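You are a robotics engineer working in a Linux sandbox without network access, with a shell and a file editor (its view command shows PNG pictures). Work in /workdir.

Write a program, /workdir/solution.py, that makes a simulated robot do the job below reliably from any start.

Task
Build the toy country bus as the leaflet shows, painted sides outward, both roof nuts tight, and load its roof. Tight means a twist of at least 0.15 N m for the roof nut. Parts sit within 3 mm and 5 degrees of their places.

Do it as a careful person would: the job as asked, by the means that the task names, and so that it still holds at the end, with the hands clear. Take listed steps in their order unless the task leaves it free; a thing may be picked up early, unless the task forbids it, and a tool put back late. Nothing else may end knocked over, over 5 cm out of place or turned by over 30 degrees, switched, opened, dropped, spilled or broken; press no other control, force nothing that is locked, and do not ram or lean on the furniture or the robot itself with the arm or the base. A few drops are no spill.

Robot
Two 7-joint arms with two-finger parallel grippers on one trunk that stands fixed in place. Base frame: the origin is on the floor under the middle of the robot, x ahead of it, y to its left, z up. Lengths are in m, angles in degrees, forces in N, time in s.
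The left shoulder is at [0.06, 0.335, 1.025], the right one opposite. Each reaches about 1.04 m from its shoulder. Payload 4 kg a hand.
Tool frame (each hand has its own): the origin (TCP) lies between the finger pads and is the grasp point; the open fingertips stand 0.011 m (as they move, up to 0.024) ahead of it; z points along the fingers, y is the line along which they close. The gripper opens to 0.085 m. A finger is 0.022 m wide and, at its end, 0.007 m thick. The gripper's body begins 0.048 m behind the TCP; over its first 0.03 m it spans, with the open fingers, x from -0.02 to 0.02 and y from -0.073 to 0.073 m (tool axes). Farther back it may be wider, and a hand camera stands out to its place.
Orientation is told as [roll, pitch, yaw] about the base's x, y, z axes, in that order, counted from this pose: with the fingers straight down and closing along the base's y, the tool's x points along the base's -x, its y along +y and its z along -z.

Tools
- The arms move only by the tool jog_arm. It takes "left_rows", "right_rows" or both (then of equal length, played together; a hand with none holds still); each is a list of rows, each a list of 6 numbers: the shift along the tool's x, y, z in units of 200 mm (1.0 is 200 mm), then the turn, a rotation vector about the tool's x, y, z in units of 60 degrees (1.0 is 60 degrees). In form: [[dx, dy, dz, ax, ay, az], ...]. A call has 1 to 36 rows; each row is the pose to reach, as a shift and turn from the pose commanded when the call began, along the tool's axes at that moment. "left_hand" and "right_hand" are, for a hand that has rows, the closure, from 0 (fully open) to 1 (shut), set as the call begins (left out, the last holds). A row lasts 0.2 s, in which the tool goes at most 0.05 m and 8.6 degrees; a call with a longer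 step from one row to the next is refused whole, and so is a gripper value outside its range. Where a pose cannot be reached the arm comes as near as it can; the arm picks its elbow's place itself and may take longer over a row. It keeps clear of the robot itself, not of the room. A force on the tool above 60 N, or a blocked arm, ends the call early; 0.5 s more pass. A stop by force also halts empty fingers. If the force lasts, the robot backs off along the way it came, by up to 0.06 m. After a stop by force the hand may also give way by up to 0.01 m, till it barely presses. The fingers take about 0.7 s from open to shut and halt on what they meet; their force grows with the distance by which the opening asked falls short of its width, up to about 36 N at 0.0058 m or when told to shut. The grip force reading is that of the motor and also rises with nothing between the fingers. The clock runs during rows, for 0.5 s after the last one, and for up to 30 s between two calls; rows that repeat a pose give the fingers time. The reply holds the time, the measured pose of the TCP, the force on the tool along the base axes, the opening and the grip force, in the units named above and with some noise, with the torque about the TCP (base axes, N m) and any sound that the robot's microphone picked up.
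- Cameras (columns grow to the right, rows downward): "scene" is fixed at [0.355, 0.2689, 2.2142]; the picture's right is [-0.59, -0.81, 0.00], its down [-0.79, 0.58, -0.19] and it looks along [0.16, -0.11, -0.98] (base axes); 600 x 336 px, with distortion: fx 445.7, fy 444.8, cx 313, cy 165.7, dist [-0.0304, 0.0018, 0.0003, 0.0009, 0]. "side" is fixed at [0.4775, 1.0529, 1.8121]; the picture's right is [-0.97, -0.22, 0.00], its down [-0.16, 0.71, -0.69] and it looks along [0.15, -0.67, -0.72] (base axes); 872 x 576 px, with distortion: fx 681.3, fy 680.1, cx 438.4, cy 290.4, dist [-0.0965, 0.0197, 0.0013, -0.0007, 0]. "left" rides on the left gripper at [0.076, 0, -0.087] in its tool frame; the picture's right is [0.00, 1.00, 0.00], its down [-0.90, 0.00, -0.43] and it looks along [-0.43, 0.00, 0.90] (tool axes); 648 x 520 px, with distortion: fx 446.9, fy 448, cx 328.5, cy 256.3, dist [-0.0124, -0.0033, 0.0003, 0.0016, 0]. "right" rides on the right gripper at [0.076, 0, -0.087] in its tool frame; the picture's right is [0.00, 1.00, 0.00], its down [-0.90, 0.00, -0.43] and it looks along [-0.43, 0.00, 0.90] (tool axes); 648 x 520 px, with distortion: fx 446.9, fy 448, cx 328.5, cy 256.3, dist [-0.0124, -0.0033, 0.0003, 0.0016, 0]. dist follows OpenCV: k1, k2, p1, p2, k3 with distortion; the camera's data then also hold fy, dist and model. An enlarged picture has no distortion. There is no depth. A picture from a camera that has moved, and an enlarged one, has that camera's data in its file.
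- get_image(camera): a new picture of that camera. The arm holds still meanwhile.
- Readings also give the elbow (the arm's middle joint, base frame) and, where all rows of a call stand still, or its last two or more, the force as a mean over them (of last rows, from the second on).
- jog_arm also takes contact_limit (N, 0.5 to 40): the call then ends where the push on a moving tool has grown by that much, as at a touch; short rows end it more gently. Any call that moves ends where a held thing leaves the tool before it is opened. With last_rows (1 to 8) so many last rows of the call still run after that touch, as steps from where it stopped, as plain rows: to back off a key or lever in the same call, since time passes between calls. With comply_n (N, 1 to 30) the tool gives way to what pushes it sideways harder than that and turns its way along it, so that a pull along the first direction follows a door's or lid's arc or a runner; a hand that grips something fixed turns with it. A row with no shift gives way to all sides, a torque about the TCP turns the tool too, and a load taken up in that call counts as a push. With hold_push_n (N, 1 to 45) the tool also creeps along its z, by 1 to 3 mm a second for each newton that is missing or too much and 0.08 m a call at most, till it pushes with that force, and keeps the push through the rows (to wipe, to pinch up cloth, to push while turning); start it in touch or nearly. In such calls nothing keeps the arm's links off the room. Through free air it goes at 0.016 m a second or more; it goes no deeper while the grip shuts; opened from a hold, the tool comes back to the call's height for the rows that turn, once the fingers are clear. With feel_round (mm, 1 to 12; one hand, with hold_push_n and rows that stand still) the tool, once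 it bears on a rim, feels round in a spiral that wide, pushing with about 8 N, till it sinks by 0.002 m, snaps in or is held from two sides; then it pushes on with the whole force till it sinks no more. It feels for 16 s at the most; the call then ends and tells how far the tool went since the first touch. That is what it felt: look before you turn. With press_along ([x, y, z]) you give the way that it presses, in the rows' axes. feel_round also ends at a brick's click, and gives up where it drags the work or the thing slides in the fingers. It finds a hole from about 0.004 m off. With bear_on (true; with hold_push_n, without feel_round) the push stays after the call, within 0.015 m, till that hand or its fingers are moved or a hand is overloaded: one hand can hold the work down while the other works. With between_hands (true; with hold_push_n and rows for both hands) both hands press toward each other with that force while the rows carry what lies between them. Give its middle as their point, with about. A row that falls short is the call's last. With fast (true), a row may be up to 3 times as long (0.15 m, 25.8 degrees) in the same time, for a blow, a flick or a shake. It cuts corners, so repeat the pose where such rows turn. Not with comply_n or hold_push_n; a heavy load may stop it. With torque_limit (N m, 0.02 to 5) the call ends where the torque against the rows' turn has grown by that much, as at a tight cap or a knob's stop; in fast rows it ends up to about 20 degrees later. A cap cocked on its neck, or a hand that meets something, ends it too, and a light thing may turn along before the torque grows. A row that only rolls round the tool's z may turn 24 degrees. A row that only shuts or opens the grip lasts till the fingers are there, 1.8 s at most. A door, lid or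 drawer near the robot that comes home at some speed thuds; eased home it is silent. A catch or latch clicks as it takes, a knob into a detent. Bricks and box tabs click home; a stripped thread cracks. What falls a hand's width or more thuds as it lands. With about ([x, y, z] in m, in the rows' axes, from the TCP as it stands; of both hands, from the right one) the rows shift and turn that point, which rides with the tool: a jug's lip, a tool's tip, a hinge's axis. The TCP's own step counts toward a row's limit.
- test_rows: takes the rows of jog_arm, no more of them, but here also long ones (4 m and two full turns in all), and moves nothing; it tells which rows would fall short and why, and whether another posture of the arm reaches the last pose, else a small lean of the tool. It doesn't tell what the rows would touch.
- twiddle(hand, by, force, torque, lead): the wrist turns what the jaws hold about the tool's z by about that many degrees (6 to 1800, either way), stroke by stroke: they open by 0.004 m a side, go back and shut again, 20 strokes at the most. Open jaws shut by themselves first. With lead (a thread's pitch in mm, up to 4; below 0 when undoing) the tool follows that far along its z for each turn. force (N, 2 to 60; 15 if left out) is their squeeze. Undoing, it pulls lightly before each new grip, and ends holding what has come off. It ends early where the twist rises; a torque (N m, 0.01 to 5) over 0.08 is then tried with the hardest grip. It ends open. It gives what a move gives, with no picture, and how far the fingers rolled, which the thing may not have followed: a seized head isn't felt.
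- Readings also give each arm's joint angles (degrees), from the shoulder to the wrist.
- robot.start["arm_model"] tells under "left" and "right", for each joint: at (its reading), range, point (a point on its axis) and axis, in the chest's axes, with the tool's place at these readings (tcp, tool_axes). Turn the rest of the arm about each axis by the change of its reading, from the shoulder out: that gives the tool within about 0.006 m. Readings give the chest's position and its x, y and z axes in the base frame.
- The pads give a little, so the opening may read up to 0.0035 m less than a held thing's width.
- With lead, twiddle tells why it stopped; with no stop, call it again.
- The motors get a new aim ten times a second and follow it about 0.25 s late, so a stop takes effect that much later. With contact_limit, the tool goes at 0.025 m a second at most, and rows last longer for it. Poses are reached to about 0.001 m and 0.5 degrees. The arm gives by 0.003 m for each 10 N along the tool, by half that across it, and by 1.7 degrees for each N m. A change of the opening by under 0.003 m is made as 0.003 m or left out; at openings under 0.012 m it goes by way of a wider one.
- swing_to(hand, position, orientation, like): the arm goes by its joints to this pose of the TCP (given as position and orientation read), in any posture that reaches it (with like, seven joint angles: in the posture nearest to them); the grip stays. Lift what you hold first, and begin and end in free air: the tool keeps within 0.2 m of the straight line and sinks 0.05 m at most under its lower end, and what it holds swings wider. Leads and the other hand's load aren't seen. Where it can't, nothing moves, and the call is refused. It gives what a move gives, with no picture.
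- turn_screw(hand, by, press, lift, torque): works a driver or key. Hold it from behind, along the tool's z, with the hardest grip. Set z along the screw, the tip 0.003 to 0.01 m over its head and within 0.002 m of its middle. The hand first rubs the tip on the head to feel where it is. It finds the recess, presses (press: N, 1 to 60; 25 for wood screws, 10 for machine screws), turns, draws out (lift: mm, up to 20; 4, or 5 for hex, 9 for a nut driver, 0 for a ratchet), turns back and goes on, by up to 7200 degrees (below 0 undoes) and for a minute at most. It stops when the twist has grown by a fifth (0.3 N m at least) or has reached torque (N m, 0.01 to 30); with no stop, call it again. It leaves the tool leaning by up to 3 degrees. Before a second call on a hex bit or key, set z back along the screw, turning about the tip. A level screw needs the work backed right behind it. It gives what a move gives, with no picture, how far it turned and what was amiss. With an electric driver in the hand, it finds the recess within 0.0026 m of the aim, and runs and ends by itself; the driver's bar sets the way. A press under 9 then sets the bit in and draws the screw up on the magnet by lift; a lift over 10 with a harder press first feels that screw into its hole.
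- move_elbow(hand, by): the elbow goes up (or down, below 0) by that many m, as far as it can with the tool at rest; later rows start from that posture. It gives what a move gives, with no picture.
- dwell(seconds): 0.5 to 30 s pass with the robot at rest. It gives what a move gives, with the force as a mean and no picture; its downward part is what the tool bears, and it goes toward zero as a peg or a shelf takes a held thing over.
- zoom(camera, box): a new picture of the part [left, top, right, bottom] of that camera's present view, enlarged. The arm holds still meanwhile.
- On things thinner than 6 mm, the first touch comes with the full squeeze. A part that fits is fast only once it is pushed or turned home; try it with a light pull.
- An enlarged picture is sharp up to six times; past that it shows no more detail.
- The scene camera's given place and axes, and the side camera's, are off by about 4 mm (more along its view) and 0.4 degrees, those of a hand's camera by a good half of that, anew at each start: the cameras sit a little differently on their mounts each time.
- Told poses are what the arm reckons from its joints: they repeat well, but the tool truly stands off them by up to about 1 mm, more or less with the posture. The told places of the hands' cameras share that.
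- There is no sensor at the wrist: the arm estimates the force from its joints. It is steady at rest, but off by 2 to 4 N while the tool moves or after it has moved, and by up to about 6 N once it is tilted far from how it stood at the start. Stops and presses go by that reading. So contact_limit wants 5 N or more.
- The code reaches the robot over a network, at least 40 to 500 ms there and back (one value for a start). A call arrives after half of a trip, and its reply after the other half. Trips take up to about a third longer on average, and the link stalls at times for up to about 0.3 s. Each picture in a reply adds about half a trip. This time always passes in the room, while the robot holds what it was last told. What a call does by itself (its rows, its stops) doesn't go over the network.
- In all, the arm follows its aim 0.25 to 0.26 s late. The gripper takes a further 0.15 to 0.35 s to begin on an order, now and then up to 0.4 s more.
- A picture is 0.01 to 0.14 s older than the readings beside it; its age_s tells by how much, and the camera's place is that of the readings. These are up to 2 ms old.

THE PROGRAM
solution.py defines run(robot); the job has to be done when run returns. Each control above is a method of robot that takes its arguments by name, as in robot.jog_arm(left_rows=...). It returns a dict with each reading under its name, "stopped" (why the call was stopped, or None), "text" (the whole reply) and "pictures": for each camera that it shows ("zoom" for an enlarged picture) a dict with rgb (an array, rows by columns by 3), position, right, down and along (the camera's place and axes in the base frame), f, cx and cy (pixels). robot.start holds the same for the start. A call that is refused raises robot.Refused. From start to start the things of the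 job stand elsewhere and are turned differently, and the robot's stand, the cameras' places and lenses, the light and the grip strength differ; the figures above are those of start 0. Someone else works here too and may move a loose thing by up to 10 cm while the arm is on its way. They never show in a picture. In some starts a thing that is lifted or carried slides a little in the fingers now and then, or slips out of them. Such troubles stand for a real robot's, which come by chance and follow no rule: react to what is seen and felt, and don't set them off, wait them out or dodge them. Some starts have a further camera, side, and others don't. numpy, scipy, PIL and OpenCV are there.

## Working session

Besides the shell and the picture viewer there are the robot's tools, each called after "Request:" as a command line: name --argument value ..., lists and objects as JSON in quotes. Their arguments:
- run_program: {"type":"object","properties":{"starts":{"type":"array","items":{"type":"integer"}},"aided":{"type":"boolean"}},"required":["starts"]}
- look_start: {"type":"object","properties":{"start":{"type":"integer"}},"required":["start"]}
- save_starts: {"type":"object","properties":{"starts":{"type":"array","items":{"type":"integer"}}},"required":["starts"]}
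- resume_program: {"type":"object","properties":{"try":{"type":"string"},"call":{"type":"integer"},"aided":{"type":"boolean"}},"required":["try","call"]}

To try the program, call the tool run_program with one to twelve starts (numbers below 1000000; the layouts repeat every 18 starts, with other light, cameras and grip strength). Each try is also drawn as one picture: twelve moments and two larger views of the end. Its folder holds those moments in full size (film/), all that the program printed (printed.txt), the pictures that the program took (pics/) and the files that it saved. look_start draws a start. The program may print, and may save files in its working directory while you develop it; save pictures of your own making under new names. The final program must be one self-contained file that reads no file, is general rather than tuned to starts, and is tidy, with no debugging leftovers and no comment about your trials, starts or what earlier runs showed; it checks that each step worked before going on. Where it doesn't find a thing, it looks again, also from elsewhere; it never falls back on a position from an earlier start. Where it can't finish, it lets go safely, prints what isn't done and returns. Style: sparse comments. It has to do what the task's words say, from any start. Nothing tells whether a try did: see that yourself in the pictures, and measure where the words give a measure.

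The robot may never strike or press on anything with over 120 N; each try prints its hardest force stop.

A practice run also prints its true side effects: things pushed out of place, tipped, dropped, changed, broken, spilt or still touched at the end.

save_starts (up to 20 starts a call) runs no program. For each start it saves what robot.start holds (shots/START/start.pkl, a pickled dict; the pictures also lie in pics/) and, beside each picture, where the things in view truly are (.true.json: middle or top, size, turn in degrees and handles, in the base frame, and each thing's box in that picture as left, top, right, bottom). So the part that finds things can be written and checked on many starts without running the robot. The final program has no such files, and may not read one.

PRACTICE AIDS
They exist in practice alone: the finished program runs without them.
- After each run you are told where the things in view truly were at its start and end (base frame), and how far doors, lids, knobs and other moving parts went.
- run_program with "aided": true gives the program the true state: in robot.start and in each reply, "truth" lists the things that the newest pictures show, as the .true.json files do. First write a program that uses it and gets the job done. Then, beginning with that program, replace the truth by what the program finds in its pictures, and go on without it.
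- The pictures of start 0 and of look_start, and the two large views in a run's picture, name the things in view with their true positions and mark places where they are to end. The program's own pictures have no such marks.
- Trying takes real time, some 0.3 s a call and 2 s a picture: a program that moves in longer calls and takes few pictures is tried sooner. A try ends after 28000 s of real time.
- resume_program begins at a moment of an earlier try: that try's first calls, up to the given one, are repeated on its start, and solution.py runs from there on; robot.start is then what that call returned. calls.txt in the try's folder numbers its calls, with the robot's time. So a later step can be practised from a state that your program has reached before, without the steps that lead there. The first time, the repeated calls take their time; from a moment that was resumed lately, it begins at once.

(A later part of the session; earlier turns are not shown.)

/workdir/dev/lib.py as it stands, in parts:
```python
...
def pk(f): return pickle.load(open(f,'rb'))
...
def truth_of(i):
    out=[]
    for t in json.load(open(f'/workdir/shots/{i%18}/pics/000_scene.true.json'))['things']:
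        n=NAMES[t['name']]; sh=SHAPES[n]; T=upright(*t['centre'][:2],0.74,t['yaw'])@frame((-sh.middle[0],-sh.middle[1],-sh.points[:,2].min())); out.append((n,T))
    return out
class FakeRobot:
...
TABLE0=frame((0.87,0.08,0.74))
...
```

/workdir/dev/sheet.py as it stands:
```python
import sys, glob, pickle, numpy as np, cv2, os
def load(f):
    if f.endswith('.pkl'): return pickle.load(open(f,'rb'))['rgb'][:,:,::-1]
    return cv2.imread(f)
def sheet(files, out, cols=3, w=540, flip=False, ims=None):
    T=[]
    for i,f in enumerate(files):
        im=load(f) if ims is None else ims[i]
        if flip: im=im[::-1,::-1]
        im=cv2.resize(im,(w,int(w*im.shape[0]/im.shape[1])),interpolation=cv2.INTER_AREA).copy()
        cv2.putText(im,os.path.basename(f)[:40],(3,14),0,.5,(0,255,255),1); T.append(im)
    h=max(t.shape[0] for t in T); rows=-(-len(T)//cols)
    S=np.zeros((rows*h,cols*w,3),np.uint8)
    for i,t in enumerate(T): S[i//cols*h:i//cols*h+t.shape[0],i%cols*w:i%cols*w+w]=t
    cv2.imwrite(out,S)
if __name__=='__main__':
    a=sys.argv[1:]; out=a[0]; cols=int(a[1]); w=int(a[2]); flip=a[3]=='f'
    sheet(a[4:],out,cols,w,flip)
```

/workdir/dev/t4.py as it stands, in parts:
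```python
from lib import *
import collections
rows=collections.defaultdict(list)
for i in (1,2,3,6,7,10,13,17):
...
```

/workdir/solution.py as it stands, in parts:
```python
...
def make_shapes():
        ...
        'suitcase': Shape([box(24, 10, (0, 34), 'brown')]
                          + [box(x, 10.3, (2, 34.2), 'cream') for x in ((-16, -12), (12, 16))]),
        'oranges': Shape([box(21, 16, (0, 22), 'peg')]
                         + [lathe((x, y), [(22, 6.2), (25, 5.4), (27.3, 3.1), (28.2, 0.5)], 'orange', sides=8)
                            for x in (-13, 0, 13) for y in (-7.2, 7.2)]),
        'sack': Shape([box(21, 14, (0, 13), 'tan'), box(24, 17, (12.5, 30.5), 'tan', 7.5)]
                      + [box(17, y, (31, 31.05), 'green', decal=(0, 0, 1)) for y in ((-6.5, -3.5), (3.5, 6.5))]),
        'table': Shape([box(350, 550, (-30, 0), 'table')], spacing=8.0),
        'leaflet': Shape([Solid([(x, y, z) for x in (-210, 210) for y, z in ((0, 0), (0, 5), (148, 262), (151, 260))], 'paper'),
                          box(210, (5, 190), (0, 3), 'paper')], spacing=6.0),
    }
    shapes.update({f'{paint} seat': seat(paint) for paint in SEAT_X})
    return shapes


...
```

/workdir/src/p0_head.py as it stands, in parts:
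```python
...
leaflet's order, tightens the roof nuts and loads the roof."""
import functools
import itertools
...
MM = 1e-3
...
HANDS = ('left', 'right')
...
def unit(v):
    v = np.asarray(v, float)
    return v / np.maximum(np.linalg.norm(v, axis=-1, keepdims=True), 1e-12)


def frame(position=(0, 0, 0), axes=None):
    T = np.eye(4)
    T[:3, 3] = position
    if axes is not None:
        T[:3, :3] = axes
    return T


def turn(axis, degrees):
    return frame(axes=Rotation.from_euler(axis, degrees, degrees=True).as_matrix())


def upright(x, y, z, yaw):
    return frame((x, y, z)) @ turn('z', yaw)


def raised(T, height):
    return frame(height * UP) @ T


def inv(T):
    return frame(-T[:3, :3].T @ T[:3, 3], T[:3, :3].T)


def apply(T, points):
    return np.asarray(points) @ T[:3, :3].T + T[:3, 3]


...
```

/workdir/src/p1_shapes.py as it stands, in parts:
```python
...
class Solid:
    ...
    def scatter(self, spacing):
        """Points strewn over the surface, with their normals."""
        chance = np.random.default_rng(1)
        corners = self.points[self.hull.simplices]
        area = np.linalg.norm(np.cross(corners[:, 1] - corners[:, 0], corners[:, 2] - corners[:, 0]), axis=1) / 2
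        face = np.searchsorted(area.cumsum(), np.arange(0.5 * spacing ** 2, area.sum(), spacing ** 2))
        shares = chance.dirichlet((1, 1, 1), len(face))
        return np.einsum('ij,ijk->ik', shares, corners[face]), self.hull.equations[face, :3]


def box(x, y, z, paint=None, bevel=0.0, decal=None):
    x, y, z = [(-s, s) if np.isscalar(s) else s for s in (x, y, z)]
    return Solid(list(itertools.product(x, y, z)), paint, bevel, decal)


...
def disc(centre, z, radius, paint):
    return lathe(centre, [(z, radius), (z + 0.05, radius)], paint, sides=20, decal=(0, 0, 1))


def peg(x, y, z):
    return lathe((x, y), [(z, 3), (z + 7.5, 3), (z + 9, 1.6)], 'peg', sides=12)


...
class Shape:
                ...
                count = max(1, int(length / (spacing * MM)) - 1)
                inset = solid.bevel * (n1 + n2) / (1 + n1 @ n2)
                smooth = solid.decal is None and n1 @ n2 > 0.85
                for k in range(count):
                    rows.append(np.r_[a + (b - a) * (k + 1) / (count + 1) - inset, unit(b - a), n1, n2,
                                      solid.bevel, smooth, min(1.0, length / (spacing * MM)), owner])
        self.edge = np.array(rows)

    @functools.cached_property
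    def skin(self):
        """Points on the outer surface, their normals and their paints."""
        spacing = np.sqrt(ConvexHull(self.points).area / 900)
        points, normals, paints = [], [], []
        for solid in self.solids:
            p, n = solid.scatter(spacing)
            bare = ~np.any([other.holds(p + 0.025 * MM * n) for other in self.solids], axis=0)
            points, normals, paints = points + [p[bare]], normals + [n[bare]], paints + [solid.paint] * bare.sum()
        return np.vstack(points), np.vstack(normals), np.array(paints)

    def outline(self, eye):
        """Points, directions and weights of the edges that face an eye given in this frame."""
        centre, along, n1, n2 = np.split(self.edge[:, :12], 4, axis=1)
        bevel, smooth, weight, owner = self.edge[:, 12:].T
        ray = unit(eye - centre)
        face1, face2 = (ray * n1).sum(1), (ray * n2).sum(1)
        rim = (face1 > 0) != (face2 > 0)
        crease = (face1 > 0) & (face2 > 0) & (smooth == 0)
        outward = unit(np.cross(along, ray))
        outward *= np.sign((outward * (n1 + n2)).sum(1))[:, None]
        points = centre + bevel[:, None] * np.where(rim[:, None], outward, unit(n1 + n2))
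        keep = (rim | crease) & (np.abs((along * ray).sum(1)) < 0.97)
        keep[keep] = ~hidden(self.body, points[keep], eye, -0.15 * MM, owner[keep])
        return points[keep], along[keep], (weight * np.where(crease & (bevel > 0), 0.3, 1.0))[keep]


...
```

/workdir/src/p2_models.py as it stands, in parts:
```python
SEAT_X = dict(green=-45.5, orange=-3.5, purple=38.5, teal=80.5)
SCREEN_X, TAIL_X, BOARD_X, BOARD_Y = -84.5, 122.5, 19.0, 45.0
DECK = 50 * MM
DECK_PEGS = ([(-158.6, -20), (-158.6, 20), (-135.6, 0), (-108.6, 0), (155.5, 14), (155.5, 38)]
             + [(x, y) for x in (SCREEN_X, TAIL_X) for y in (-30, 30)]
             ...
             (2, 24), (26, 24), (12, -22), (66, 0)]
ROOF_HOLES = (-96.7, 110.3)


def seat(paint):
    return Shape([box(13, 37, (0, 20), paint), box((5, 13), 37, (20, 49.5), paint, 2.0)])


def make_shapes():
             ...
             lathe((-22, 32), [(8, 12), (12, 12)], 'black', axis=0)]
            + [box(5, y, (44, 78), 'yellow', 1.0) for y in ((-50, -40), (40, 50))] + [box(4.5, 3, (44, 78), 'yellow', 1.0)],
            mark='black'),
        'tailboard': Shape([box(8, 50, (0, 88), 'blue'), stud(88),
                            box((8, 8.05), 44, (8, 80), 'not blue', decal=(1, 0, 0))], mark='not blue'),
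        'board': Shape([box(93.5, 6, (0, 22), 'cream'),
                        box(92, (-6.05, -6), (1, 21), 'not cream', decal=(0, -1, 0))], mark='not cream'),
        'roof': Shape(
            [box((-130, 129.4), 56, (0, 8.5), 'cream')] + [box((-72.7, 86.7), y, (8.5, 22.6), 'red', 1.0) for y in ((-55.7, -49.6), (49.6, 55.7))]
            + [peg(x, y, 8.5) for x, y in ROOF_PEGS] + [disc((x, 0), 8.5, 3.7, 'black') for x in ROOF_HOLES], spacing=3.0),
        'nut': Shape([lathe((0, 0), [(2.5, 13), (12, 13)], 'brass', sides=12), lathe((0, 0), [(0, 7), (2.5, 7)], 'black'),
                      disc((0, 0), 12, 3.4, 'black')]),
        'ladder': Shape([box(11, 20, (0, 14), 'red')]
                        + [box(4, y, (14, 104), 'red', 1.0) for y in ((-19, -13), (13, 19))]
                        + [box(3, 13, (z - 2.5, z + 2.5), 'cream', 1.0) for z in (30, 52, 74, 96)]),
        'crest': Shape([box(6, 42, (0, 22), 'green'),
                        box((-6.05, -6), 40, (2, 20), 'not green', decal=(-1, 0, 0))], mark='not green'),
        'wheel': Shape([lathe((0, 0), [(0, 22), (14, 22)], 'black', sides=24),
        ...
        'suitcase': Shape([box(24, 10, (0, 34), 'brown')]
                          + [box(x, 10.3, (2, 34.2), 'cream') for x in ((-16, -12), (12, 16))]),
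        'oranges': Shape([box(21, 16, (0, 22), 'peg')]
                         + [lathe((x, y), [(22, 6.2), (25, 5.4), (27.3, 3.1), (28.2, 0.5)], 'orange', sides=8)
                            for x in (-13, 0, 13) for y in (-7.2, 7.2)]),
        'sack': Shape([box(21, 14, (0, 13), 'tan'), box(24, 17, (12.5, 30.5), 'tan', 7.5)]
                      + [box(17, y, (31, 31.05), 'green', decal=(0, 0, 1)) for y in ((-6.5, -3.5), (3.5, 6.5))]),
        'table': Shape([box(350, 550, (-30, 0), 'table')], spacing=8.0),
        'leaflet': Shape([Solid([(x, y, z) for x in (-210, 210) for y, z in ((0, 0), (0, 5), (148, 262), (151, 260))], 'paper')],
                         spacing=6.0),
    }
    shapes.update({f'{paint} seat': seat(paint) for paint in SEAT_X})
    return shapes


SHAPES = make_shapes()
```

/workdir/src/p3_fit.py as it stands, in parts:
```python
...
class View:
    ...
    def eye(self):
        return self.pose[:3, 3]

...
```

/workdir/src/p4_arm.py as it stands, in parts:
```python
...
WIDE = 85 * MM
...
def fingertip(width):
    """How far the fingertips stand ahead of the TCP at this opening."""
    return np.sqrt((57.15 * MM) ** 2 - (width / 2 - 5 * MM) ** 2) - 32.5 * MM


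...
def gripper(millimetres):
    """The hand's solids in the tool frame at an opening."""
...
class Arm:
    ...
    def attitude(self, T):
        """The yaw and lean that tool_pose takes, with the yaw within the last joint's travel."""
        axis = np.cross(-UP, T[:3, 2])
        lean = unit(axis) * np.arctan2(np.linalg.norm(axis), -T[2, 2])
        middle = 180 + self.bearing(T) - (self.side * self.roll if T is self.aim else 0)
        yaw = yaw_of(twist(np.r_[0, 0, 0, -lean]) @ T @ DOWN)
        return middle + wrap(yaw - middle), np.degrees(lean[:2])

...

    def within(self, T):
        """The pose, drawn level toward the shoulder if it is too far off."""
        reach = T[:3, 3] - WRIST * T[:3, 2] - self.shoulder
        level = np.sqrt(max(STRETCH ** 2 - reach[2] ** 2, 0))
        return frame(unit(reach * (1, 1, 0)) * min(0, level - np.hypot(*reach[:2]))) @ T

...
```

```bash
cd /workdir; python3 - <<'E'
s=open('src/p2_models.py').read()
s=s.replace("""(151, 260))], 'paper')],
                         spacing=6.0),""","""(151, 260))], 'paper'),
                          box(210, (5, 190), (0, 3))], spacing=6.0),""")
open('src/p2_models.py','w').write(s)
s=open('src/p1_shapes.py').read()
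s=s.replace("""        for solid in self.solids:
            p, n = solid.scatter(spacing)
""","""        for solid in filter(lambda s: s.paint, self.solids):
            p, n = solid.scatter(spacing)
""")
s=s.replace('''    def outline(self, eye):''','''    @functools.cached_property
    def cloud(self):
        return np.vstack([solid.sample(5 * MM) for solid in self.body])

    def holds(self, points):
        return np.any([solid.holds(points) for solid in self.body], axis=0)

    def outline(self, eye):''')
s=s.replace('''        return np.einsum('ij,ijk->ik', shares, corners[face]), self.hull.equations[face, :3]
''','''        return np.einsum('ij,ijk->ik', shares, corners[face]), self.hull.equations[face, :3]

    def sample(self, spacing):
        """Points along the edges and, more thinly, on the faces."""
        edges = [np.linspace(a, b, int(np.linalg.norm(b - a) / spacing) + 2)[1:-1] for a, b, _, _ in self.edges]
        return np.vstack([self.points, self.scatter(2 * spacing)[0], *edges])
''')
open('src/p1_shapes.py','w').write(s)
E
cat > src/p6_plan.py <<'E'


# ---------------------------------------------------------------- room for the hand, and ways to grasp

MARGINS = np.array([1, 2, 3, 5, 8, 12]) * MM
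Plan = collections.namedtuple('Plan', 'merit arm start goal grasp width opening')


class Relief:
    """The height of all that stands on the table, in 1 mm cells, widened by each of the margins."""

    def __init__(self, placed, table):
        self.corner = table[:2, 3] - (0.45, 0.65)
        height = np.full((900, 1300), table[2, 3], np.float32)
        for shape, T in placed:
            for solid in shape.body:
                cells = self.cells(apply(T, solid.points))
                (i, j), (k, m) = cells.min(0), cells.max(0) + 1
                places = np.stack(np.mgrid[i:k, j:m], -1) * MM + self.corner
                normals = solid.planes[:, :3] @ T[:3, :3].T
                rate = np.where(np.abs(normals[:, 2]) < 1e-6, 1e-6, normals[:, 2])
                levels = (normals @ T[:3, 3] - solid.planes[:, 3] - places @ normals[:, :2].T) / rate
                top, bottom = levels[..., rate > 0].min(-1), levels[..., rate < 0].max(-1)
                height[i:k, j:m] = np.maximum(height[i:k, j:m], np.where(top >= bottom, top, 0))
        self.maps = []
        for margin, step in zip(MARGINS, np.diff(MARGINS, prepend=0)):
            size = 2 * round(step / MM) + 1
            height = cv2.dilate(height, cv2.getStructuringElement(cv2.MORPH_ELLIPSE, (size, size)))
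            self.maps.append(height + np.float32(0.5 * MM + 0.4 * margin))

    def cells(self, points):
        return np.clip(np.rint((points[..., :2] - self.corner) / MM).astype(np.int32), 0, (899, 1299))

    def lift(self, points, grade=-1):
        """How far a cloud of points must rise to keep that margin; below zero it may sink."""
        cells = self.cells(points)
        return (self.maps[grade][cells[..., 0], cells[..., 1]] - points[..., 2]).max(-1)


@functools.lru_cache(None)
def hand_cloud(millimetres):
    """Points on the fingers, and on the rest of the hand, in the tool frame."""
    solids = gripper(millimetres).body
    return (np.vstack([solid.sample(4 * MM) for solid in solids[1:6:2] + [solids[0], solids[2], solids[4]]]),
            np.vstack([solid.sample((9 if solid.radius < 0.1 else 20) * MM) for solid in solids[6:]]))


def hand_lift(relief, opening, axes, places, grade):
    """How far the hand, turned so and put at each of the places, must rise to keep a margin."""
    fingers, rest = hand_cloud(round(min(opening, WIDE) / MM))
    return np.maximum(relief.lift(places[:, None] + fingers @ axes.T, grade),
                      relief.lift(places[:, None] + rest @ axes.T, min(grade + 2, len(MARGINS) - 1)))


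@functools.lru_cache(None)
def faces(shape):
    """Pairs of opposite faces that the pads can take: axis, middle, width, and a 1 mm map of them.

    The map reads 1 where both pads bear, and far below zero where something stands in their way."""
    spans = {(axis, *np.round([solid.points[:, axis].min(), solid.points[:, axis].max()], 4))
             for solid in shape.body if solid.radius > 15 * MM for axis in range(3)}
    found = []
    for axis, low, high in sorted(spans):
        if 5.5 * MM < high - low < 76 * MM:
            plane = np.delete(np.arange(3), axis)
            corner, end = shape.points.min(0)[plane] - 1.5 * MM, shape.points.max(0)[plane] + 2 * MM
            grid = np.stack(np.meshgrid(*map(np.arange, corner, end, (MM, MM)), indexing='ij'), -1)
            inside = [shape.holds(np.insert(grid, axis, level, -1))
                      for level in (low + 0.6 * MM, high - 0.6 * MM, low - 0.8 * MM, high + 0.8 * MM)]
            bearing = (inside[0] & inside[1]) - 1000.0 * (inside[2] | inside[3])
            if (bearing > 0).sum() > 50:
                found.append((axis, (low + high) / 2, high - low, corner, bearing))
    return found


def holds(shape, up, leans, is_round):
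    """Ways to hold a shape whose up is given: width, tool axes, TCP places and their merits, in its frame."""
    for axis, middle, width, corner, bearing in faces(shape):
        closing = np.eye(3)[axis]
        if abs(closing @ up) > 0.2 or (is_round and axis == 0 and abs(up[2]) > 0.9):
            continue
        plane = np.delete(np.arange(3), axis)
        rise = unit(up - closing * (closing @ up))
        side = np.cross(closing, rise)
        patch = np.insert(corner + np.argwhere(bearing > 0) * MM, axis, middle, 1)
        top, tip = (patch @ rise).max(), fingertip(width)
        centre = np.clip(shape.middle @ side, (patch @ side).min(), (patch @ side).max())
        u, v = np.meshgrid(centre + np.arange(-25, 26, 2.5) * MM, top + np.arange(-10 * MM, tip, MM), indexing='ij')
        places = closing * middle + u.reshape(-1, 1) * side + v.reshape(-1, 1) * rise
        s, t = np.mgrid[-10:11:2, 1:37:2].reshape(2, -1) * MM
        for lean in np.radians(leans):
            ahead = side * np.sin(lean) - rise * np.cos(lean)
            across = np.cross(closing, ahead)
            pad = places[:, None] + s[:, None] * across + (tip - t)[:, None] * ahead
            cells = np.clip(np.rint((pad[..., plane] - corner) / MM).astype(int), 0, np.array(bearing.shape) - 1)
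            touch = bearing[cells[..., 0], cells[..., 1]]
            area = 4 * np.where(touch > 0, t < 30 * MM, touch).sum(1)
            good = area > 30
            if good.any():
                share = np.maximum(touch[good], 0) / np.maximum(touch[good], 0).sum(1, keepdims=True)
                arm = np.einsum('ij,ijk->ik', share, pad[good]) - shape.middle
                merit = (4 * np.sqrt(np.minimum(area[good], 300) / 300) - 0.08 * np.abs(arm @ side) / MM
                         - 0.01 * np.abs(arm @ rise) / MM - 0.1 * np.maximum(share @ t / MM - 16, 0) - 1.5 * lean ** 2)
                if is_round:
                    merit -= 0.3 * np.maximum(np.abs((places[good] - shape.middle) @ across) / MM - 4, 0)
                for sign in (1, -1):
                    yield width, np.c_[sign * across, sign * closing, ahead], places[good], merit


def room(relief, T, axes, places, openings):
    """For each TCP place on a part at T, the number of margins that the hand keeps there."""
    places = apply(T, places)
    _, first, column = np.unique(relief.cells(places) @ (1300, 1), return_index=True, return_inverse=True)
    kept = np.zeros(len(places), int)
    for grade, opening in enumerate(openings):
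        floor = places[first, 2] + hand_lift(relief, opening, T[:3, :3] @ axes, places[first], grade)
        kept += (kept == grade) & (places[:, 2] >= floor[column])
        if kept.max() <= grade:
            break
    return kept


def best_plan(arms, shape, starts, goals, before, after, leans=range(-50, 51, 5)):
    """The best way to take a part from one of its start poses to one of the goals, or None.

    Starts and goals are (pose, cost) pairs. before and after are the reliefs at the two ends."""
    worth = np.array([-np.inf, -3.0, -1.2, -0.5, 0.0])
    best = None
    for width, axes, places, merit in holds(shape, starts[0][0][2, :3], leans, len(starts) > 2):
        if best and merit.max() < best.merit:
            continue
        openings = [width + 2 * margin + 2 * MM for margin in MARGINS[:4] if width + 2 * margin <= WIDE]
        ends = [(starts, before, openings), (goals, after, [width + 4.5 * MM] * 4)]
        sample, rooms = frame(places[merit.argmax()], axes), {}
        for arm in arms:
            total, picks = merit, []
            for end, (poses, relief, widths) in enumerate(ends):
                values = np.full((len(poses), len(places)), -np.inf)
                for k, (T, cost) in enumerate(poses):
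                    tool = T @ sample
                    slack = arm.ease(tool) if tool[2, 2] < -0.6 and abs(tool[2, 1]) < 0.2 else -1
                    if slack > -15 * MM:
                        if (end, k) not in rooms:
                            rooms[end, k] = room(relief, T, axes, places, widths)
                        values[k] = worth[rooms[end, k]] - cost + min(slack - 25 * MM, 0) / (25 * MM)
                total, picks = total + values.max(0), picks + [values.argmax(0)]
                if total.max() < (best.merit if best else -20):
                    break
            else:
                for n in np.argsort(-total)[:12]:
                    grasp, start, goal = frame(places[n], axes), starts[picks[0][n]][0], goals[picks[1][n]][0]
                    if total[n] > (best.merit if best else -20) and min(arm.ease(start @ grasp), arm.ease(goal @ grasp)) > 0:
                        best = Plan(total[n], arm, start, goal, grasp, width, min(WIDE, openings[rooms[0, picks[0][n]][n] - 1]))
    return best
E
python3 - <<'E'
s=open('/workdir/src/p0_head.py').read()
s=s.replace("import functools","import collections\nimport functools")
open('/workdir/src/p0_head.py','w').write(s)
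s=open('/workdir/src/p4_arm.py').read()
s=s.replace('''    def within(self, T):''','''    def ease(self, T):
        """The slack at a pose and at the height that it is entered from."""
        slack = self.slack(raised(T, 30 * MM))
        return min(slack, self.slack(T)) if slack > -15 * MM else slack

    def within(self, T):''')
open('/workdir/src/p4_arm.py','w').write(s)
s=open('/workdir/src/p2_models.py').read()
s=s.replace('''def seat(paint):''','''# The leaflet's steps: each part with what it stands on and its place there (mm, degrees).
STEPS = [('bonnet', 'chassis', (-122.1, 0, 0, 0)), ('grille', 'chassis', (-158.6, 0, 0, 0)),
         ('tailboard', 'chassis', (TAIL_X, 0, 0, 0)), ('windscreen', 'chassis', (SCREEN_X, 0, 0, 0)),
         *[(f'{paint} seat', 'chassis', (x, 0, 0, 0)) for paint, x in SEAT_X.items()],
         ('board', 'chassis', (BOARD_X, BOARD_Y, 0, 180)), ('board', 'chassis', (BOARD_X, -BOARD_Y, 0, 0)),
         ('roof', 'chassis', (SCREEN_X - ROOF_HOLES[0], 0, 88, 0)),
         *[('nut', 'roof', (x, 0, ROOF_TOP, 0)) for x in ROOF_HOLES],
         ('ladder', 'chassis', (155.5, 26, 0, 0)), ('crest', 'roof', (-122.2, 0, ROOF_TOP, 0)),
         ('wheel', 'roof', (66.2, 0, ROOF_TOP, 0)), ('churn', 'roof', (12.1, -22, ROOF_TOP, 0)),
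         ('suitcase', 'roof', (14.1, 24, ROOF_TOP, 0)), ('oranges', 'roof', (-46, 22, ROOF_TOP, 0)),
         ('sack', 'roof', (-46, -22, ROOF_TOP, 0))]
ROUND = ('nut', 'wheel', 'churn')


def seat(paint):''')
s=s.replace("DECK = 50 * MM\n","").replace("ROOF_HOLES = (-96.7, 110.3)\n","ROOF_HOLES, ROOF_TOP = (-96.7, 110.3), 8.5\n")
s=s.replace("(0, 8.5), 'cream')","(0, ROOF_TOP), 'cream')").replace("(8.5, 22.6)","(ROOF_TOP, 22.6)").replace("peg(x, y, 8.5)","peg(x, y, ROOF_TOP)").replace("disc((x, 0), 8.5,","disc((x, 0), ROOF_TOP,")
open('/workdir/src/p2_models.py','w').write(s)
E
cd dev; cat > t8.py <<'E'
from lib import *
i=int(sys.argv[1]); r=FakeRobot(i); arms=[Arm(r,h) for h in HANDS]; f=pk(f'found{i}.pkl'); tr=dict(truth_of(i))
things=[[n,SHAPES[n],tr[n] if n in('windscreen','tailboard','bonnet','ladder','sack','oranges') else T,False] for n,T in f]
print([len(c) for c in hand_cloud(20)])
def show(p):
    if not p: return 'NONE'
    a=p.arm; s=p.start@p.grasp; g=p.goal@p.grasp
    return f'{p.merit:.2f} {a.hand} w{p.width/MM:.0f} o{p.opening/MM:.0f} at {(p.grasp[:3,3]/MM).round(1)} yaw {a.attitude(s)[0]:.0f}>{a.attitude(g)[0]:.0f} lean {a.attitude(s)[1].round()}>{a.attitude(g)[1].round()} ease {a.ease(s)/MM:.0f} {a.ease(g)/MM:.0f}'
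get=lambda n:next(t for t in things if t[0]==n and not t[3])
ch=get('chassis'); roof=get('roof')
for n,base,(x,y,z,yaw) in STEPS:
    if n=='board' and not any(t[0]=='board' and t[3] for t in things):
        D=upright(0.615,-0.03,0.79,-90)@inv(ch[2])
        for t in things:
            if t[3] or t is ch: t[2]=D@t[2]
        for t,xx in zip([t for t in things if t[0]=='board'],(0.56,0.61)): t[2]=upright(xx,0.47,0.74,-90)
        get('sack')[2]=upright(0.58,-0.29,0.74,-90)
    t=get(n); goal=(ch if base=='chassis' else roof)[2]@upright(x*MM,y*MM,z*MM,yaw); t0=time.time()
    before=Relief([(u[1],u[2]) for u in things],TABLE0); after=Relief([(u[1],u[2]) for u in things if u is not t],TABLE0); t1=time.time()
    sy=[turn('z',a) for a in range(0,180,30)] if n in ROUND else [np.eye(4)]
    p=best_plan(arms,t[1],[(t[2]@S,0) for S in sy],[(raised(goal@S,d*MM),0.3*d) for S in sy+[S@turn('z',180) for S in sy]*(n in ROUND) for d in ((0,3,5) if n=='board' else (0,))],before,after,[0] if n=='nut' else range(-50,51,5))
    print(f'{n:11s} {t1-t0:.1f} {time.time()-t1:.1f}',show(p),'drop %.0f'%((p.goal-goal)[2,3]/MM) if p else '')
    t[2]=goal; t[3]=True
E
export OMP_NUM_THREADS=1 OPENBLAS_NUM_THREADS=1; python3 t8.py 13
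```

```text
[568, 1558]
bonnet      0.1 0.7 3.85 left w56 o68 at [ 0.   0.  30.5] yaw 179>187 lean [ -0. -10.]>[  1. -10.] ease 182 48 drop 0
grille      0.1 0.6 3.48 left w68 o80 at [-7.5  0.  31.5] yaw 273>277 lean [-10.  -0.]>[-10.  -1.] ease 85 23 drop 0
tailboard   0.1 0.2 3.15 left w16 o28 at [ 0.  -7.5 93.5] yaw 201>187 lean [ 13. -33.]>[  4. -35.] ease 95 26 drop 0
windscreen  0.1 0.8 3.04 left w12 o24 at [  0.   -5.  100.5] yaw 201>187 lean [  5. -14.]>[  2. -15.] ease 180 47 drop 0
green seat  0.1 1.0 0.06 left w74 o85 at [14.9  0.  40.6] yaw 97>97 lean [-20.  -3.]>[-20.  -2.] ease 127 4 drop 0
orange seat 0.1 0.5 3.64 left w8 o20 at [ 9.  -5.1 58.5] yaw 162>187 lean [ -6. -19.]>[  2. -20.] ease 41 40 drop 0
purple seat 0.1 0.6 3.57 left w8 o20 at [ 9.  -5.  51.6] yaw 177>187 lean [ -1. -25.]>[  3. -25.] ease 108 39 drop 0
teal seat   0.1 0.7 0.03 left w74 o85 at [10.1  0.  44.5] yaw 74>97 lean [-43.  12.]>[-45.  -5.] ease 25 9 drop 0
board       0.1 0.5 -0.19 left w12 o24 at [-5.   0.  43.5] yaw 270>90 lean [5. 0.]>[-5. -0.] ease 173 14 drop 3
board       0.1 0.6 0.27 left w12 o24 at [ 5.   0.  43.5] yaw 90>90 lean [ 0. -0.]>[0. 0.] ease 95 71 drop 3
roof        0.1 0.7 2.96 left w6 o18 at [ -5.2 -52.6  36.9] yaw 290>270 lean [-19.  -7.]>[-20.  -0.] ease 20 51 drop 0
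nut         0.0 0.0 NONE 
nut         0.0 0.0 NONE 
ladder      0.0 1.0 0.96 right w40 o52 at [15.   0.  24.5] yaw 247>270 lean [ 41. -18.]>[45.  0.] ease 130 110 drop 0
crest       0.0 0.3 2.98 left w12 o24 at [ 0.  -0.  39.6] yaw 165>180 lean [ 0. -0.]>[ 0. -0.] ease 170 74 drop 0
wheel       0.0 0.6 2.28 right w44 o56 at [-2.5  0.  25.5] yaw 178>90 lean [ -1. -15.]>[-15.  -0.] ease 28 48 drop 0
churn       0.0 0.6 2.79 right w27 o39 at [-5.   0.  27.5] yaw 125>150 lean [4. 3.]>[2. 4.] ease 9 67 drop 0
suitcase    0.0 0.7 3.93 right w20 o32 at [-0.   0.  39.5] yaw 76>270 lean [0. 0.]>[-0. -0.] ease 87 41 drop 0
oranges     0.0 0.5 2.73 right w32 o44 at [ 2.5  0.  31.5] yaw 98>90 lean [10.  1.]>[10.  0.] ease 77 46 drop 0
sack        0.0 0.5 3.92 right w48 o60 at [ 0.   0.  37.5] yaw 180>180 lean [ 0. -0.]>[0. 0.] ease 186 53 drop 0
```

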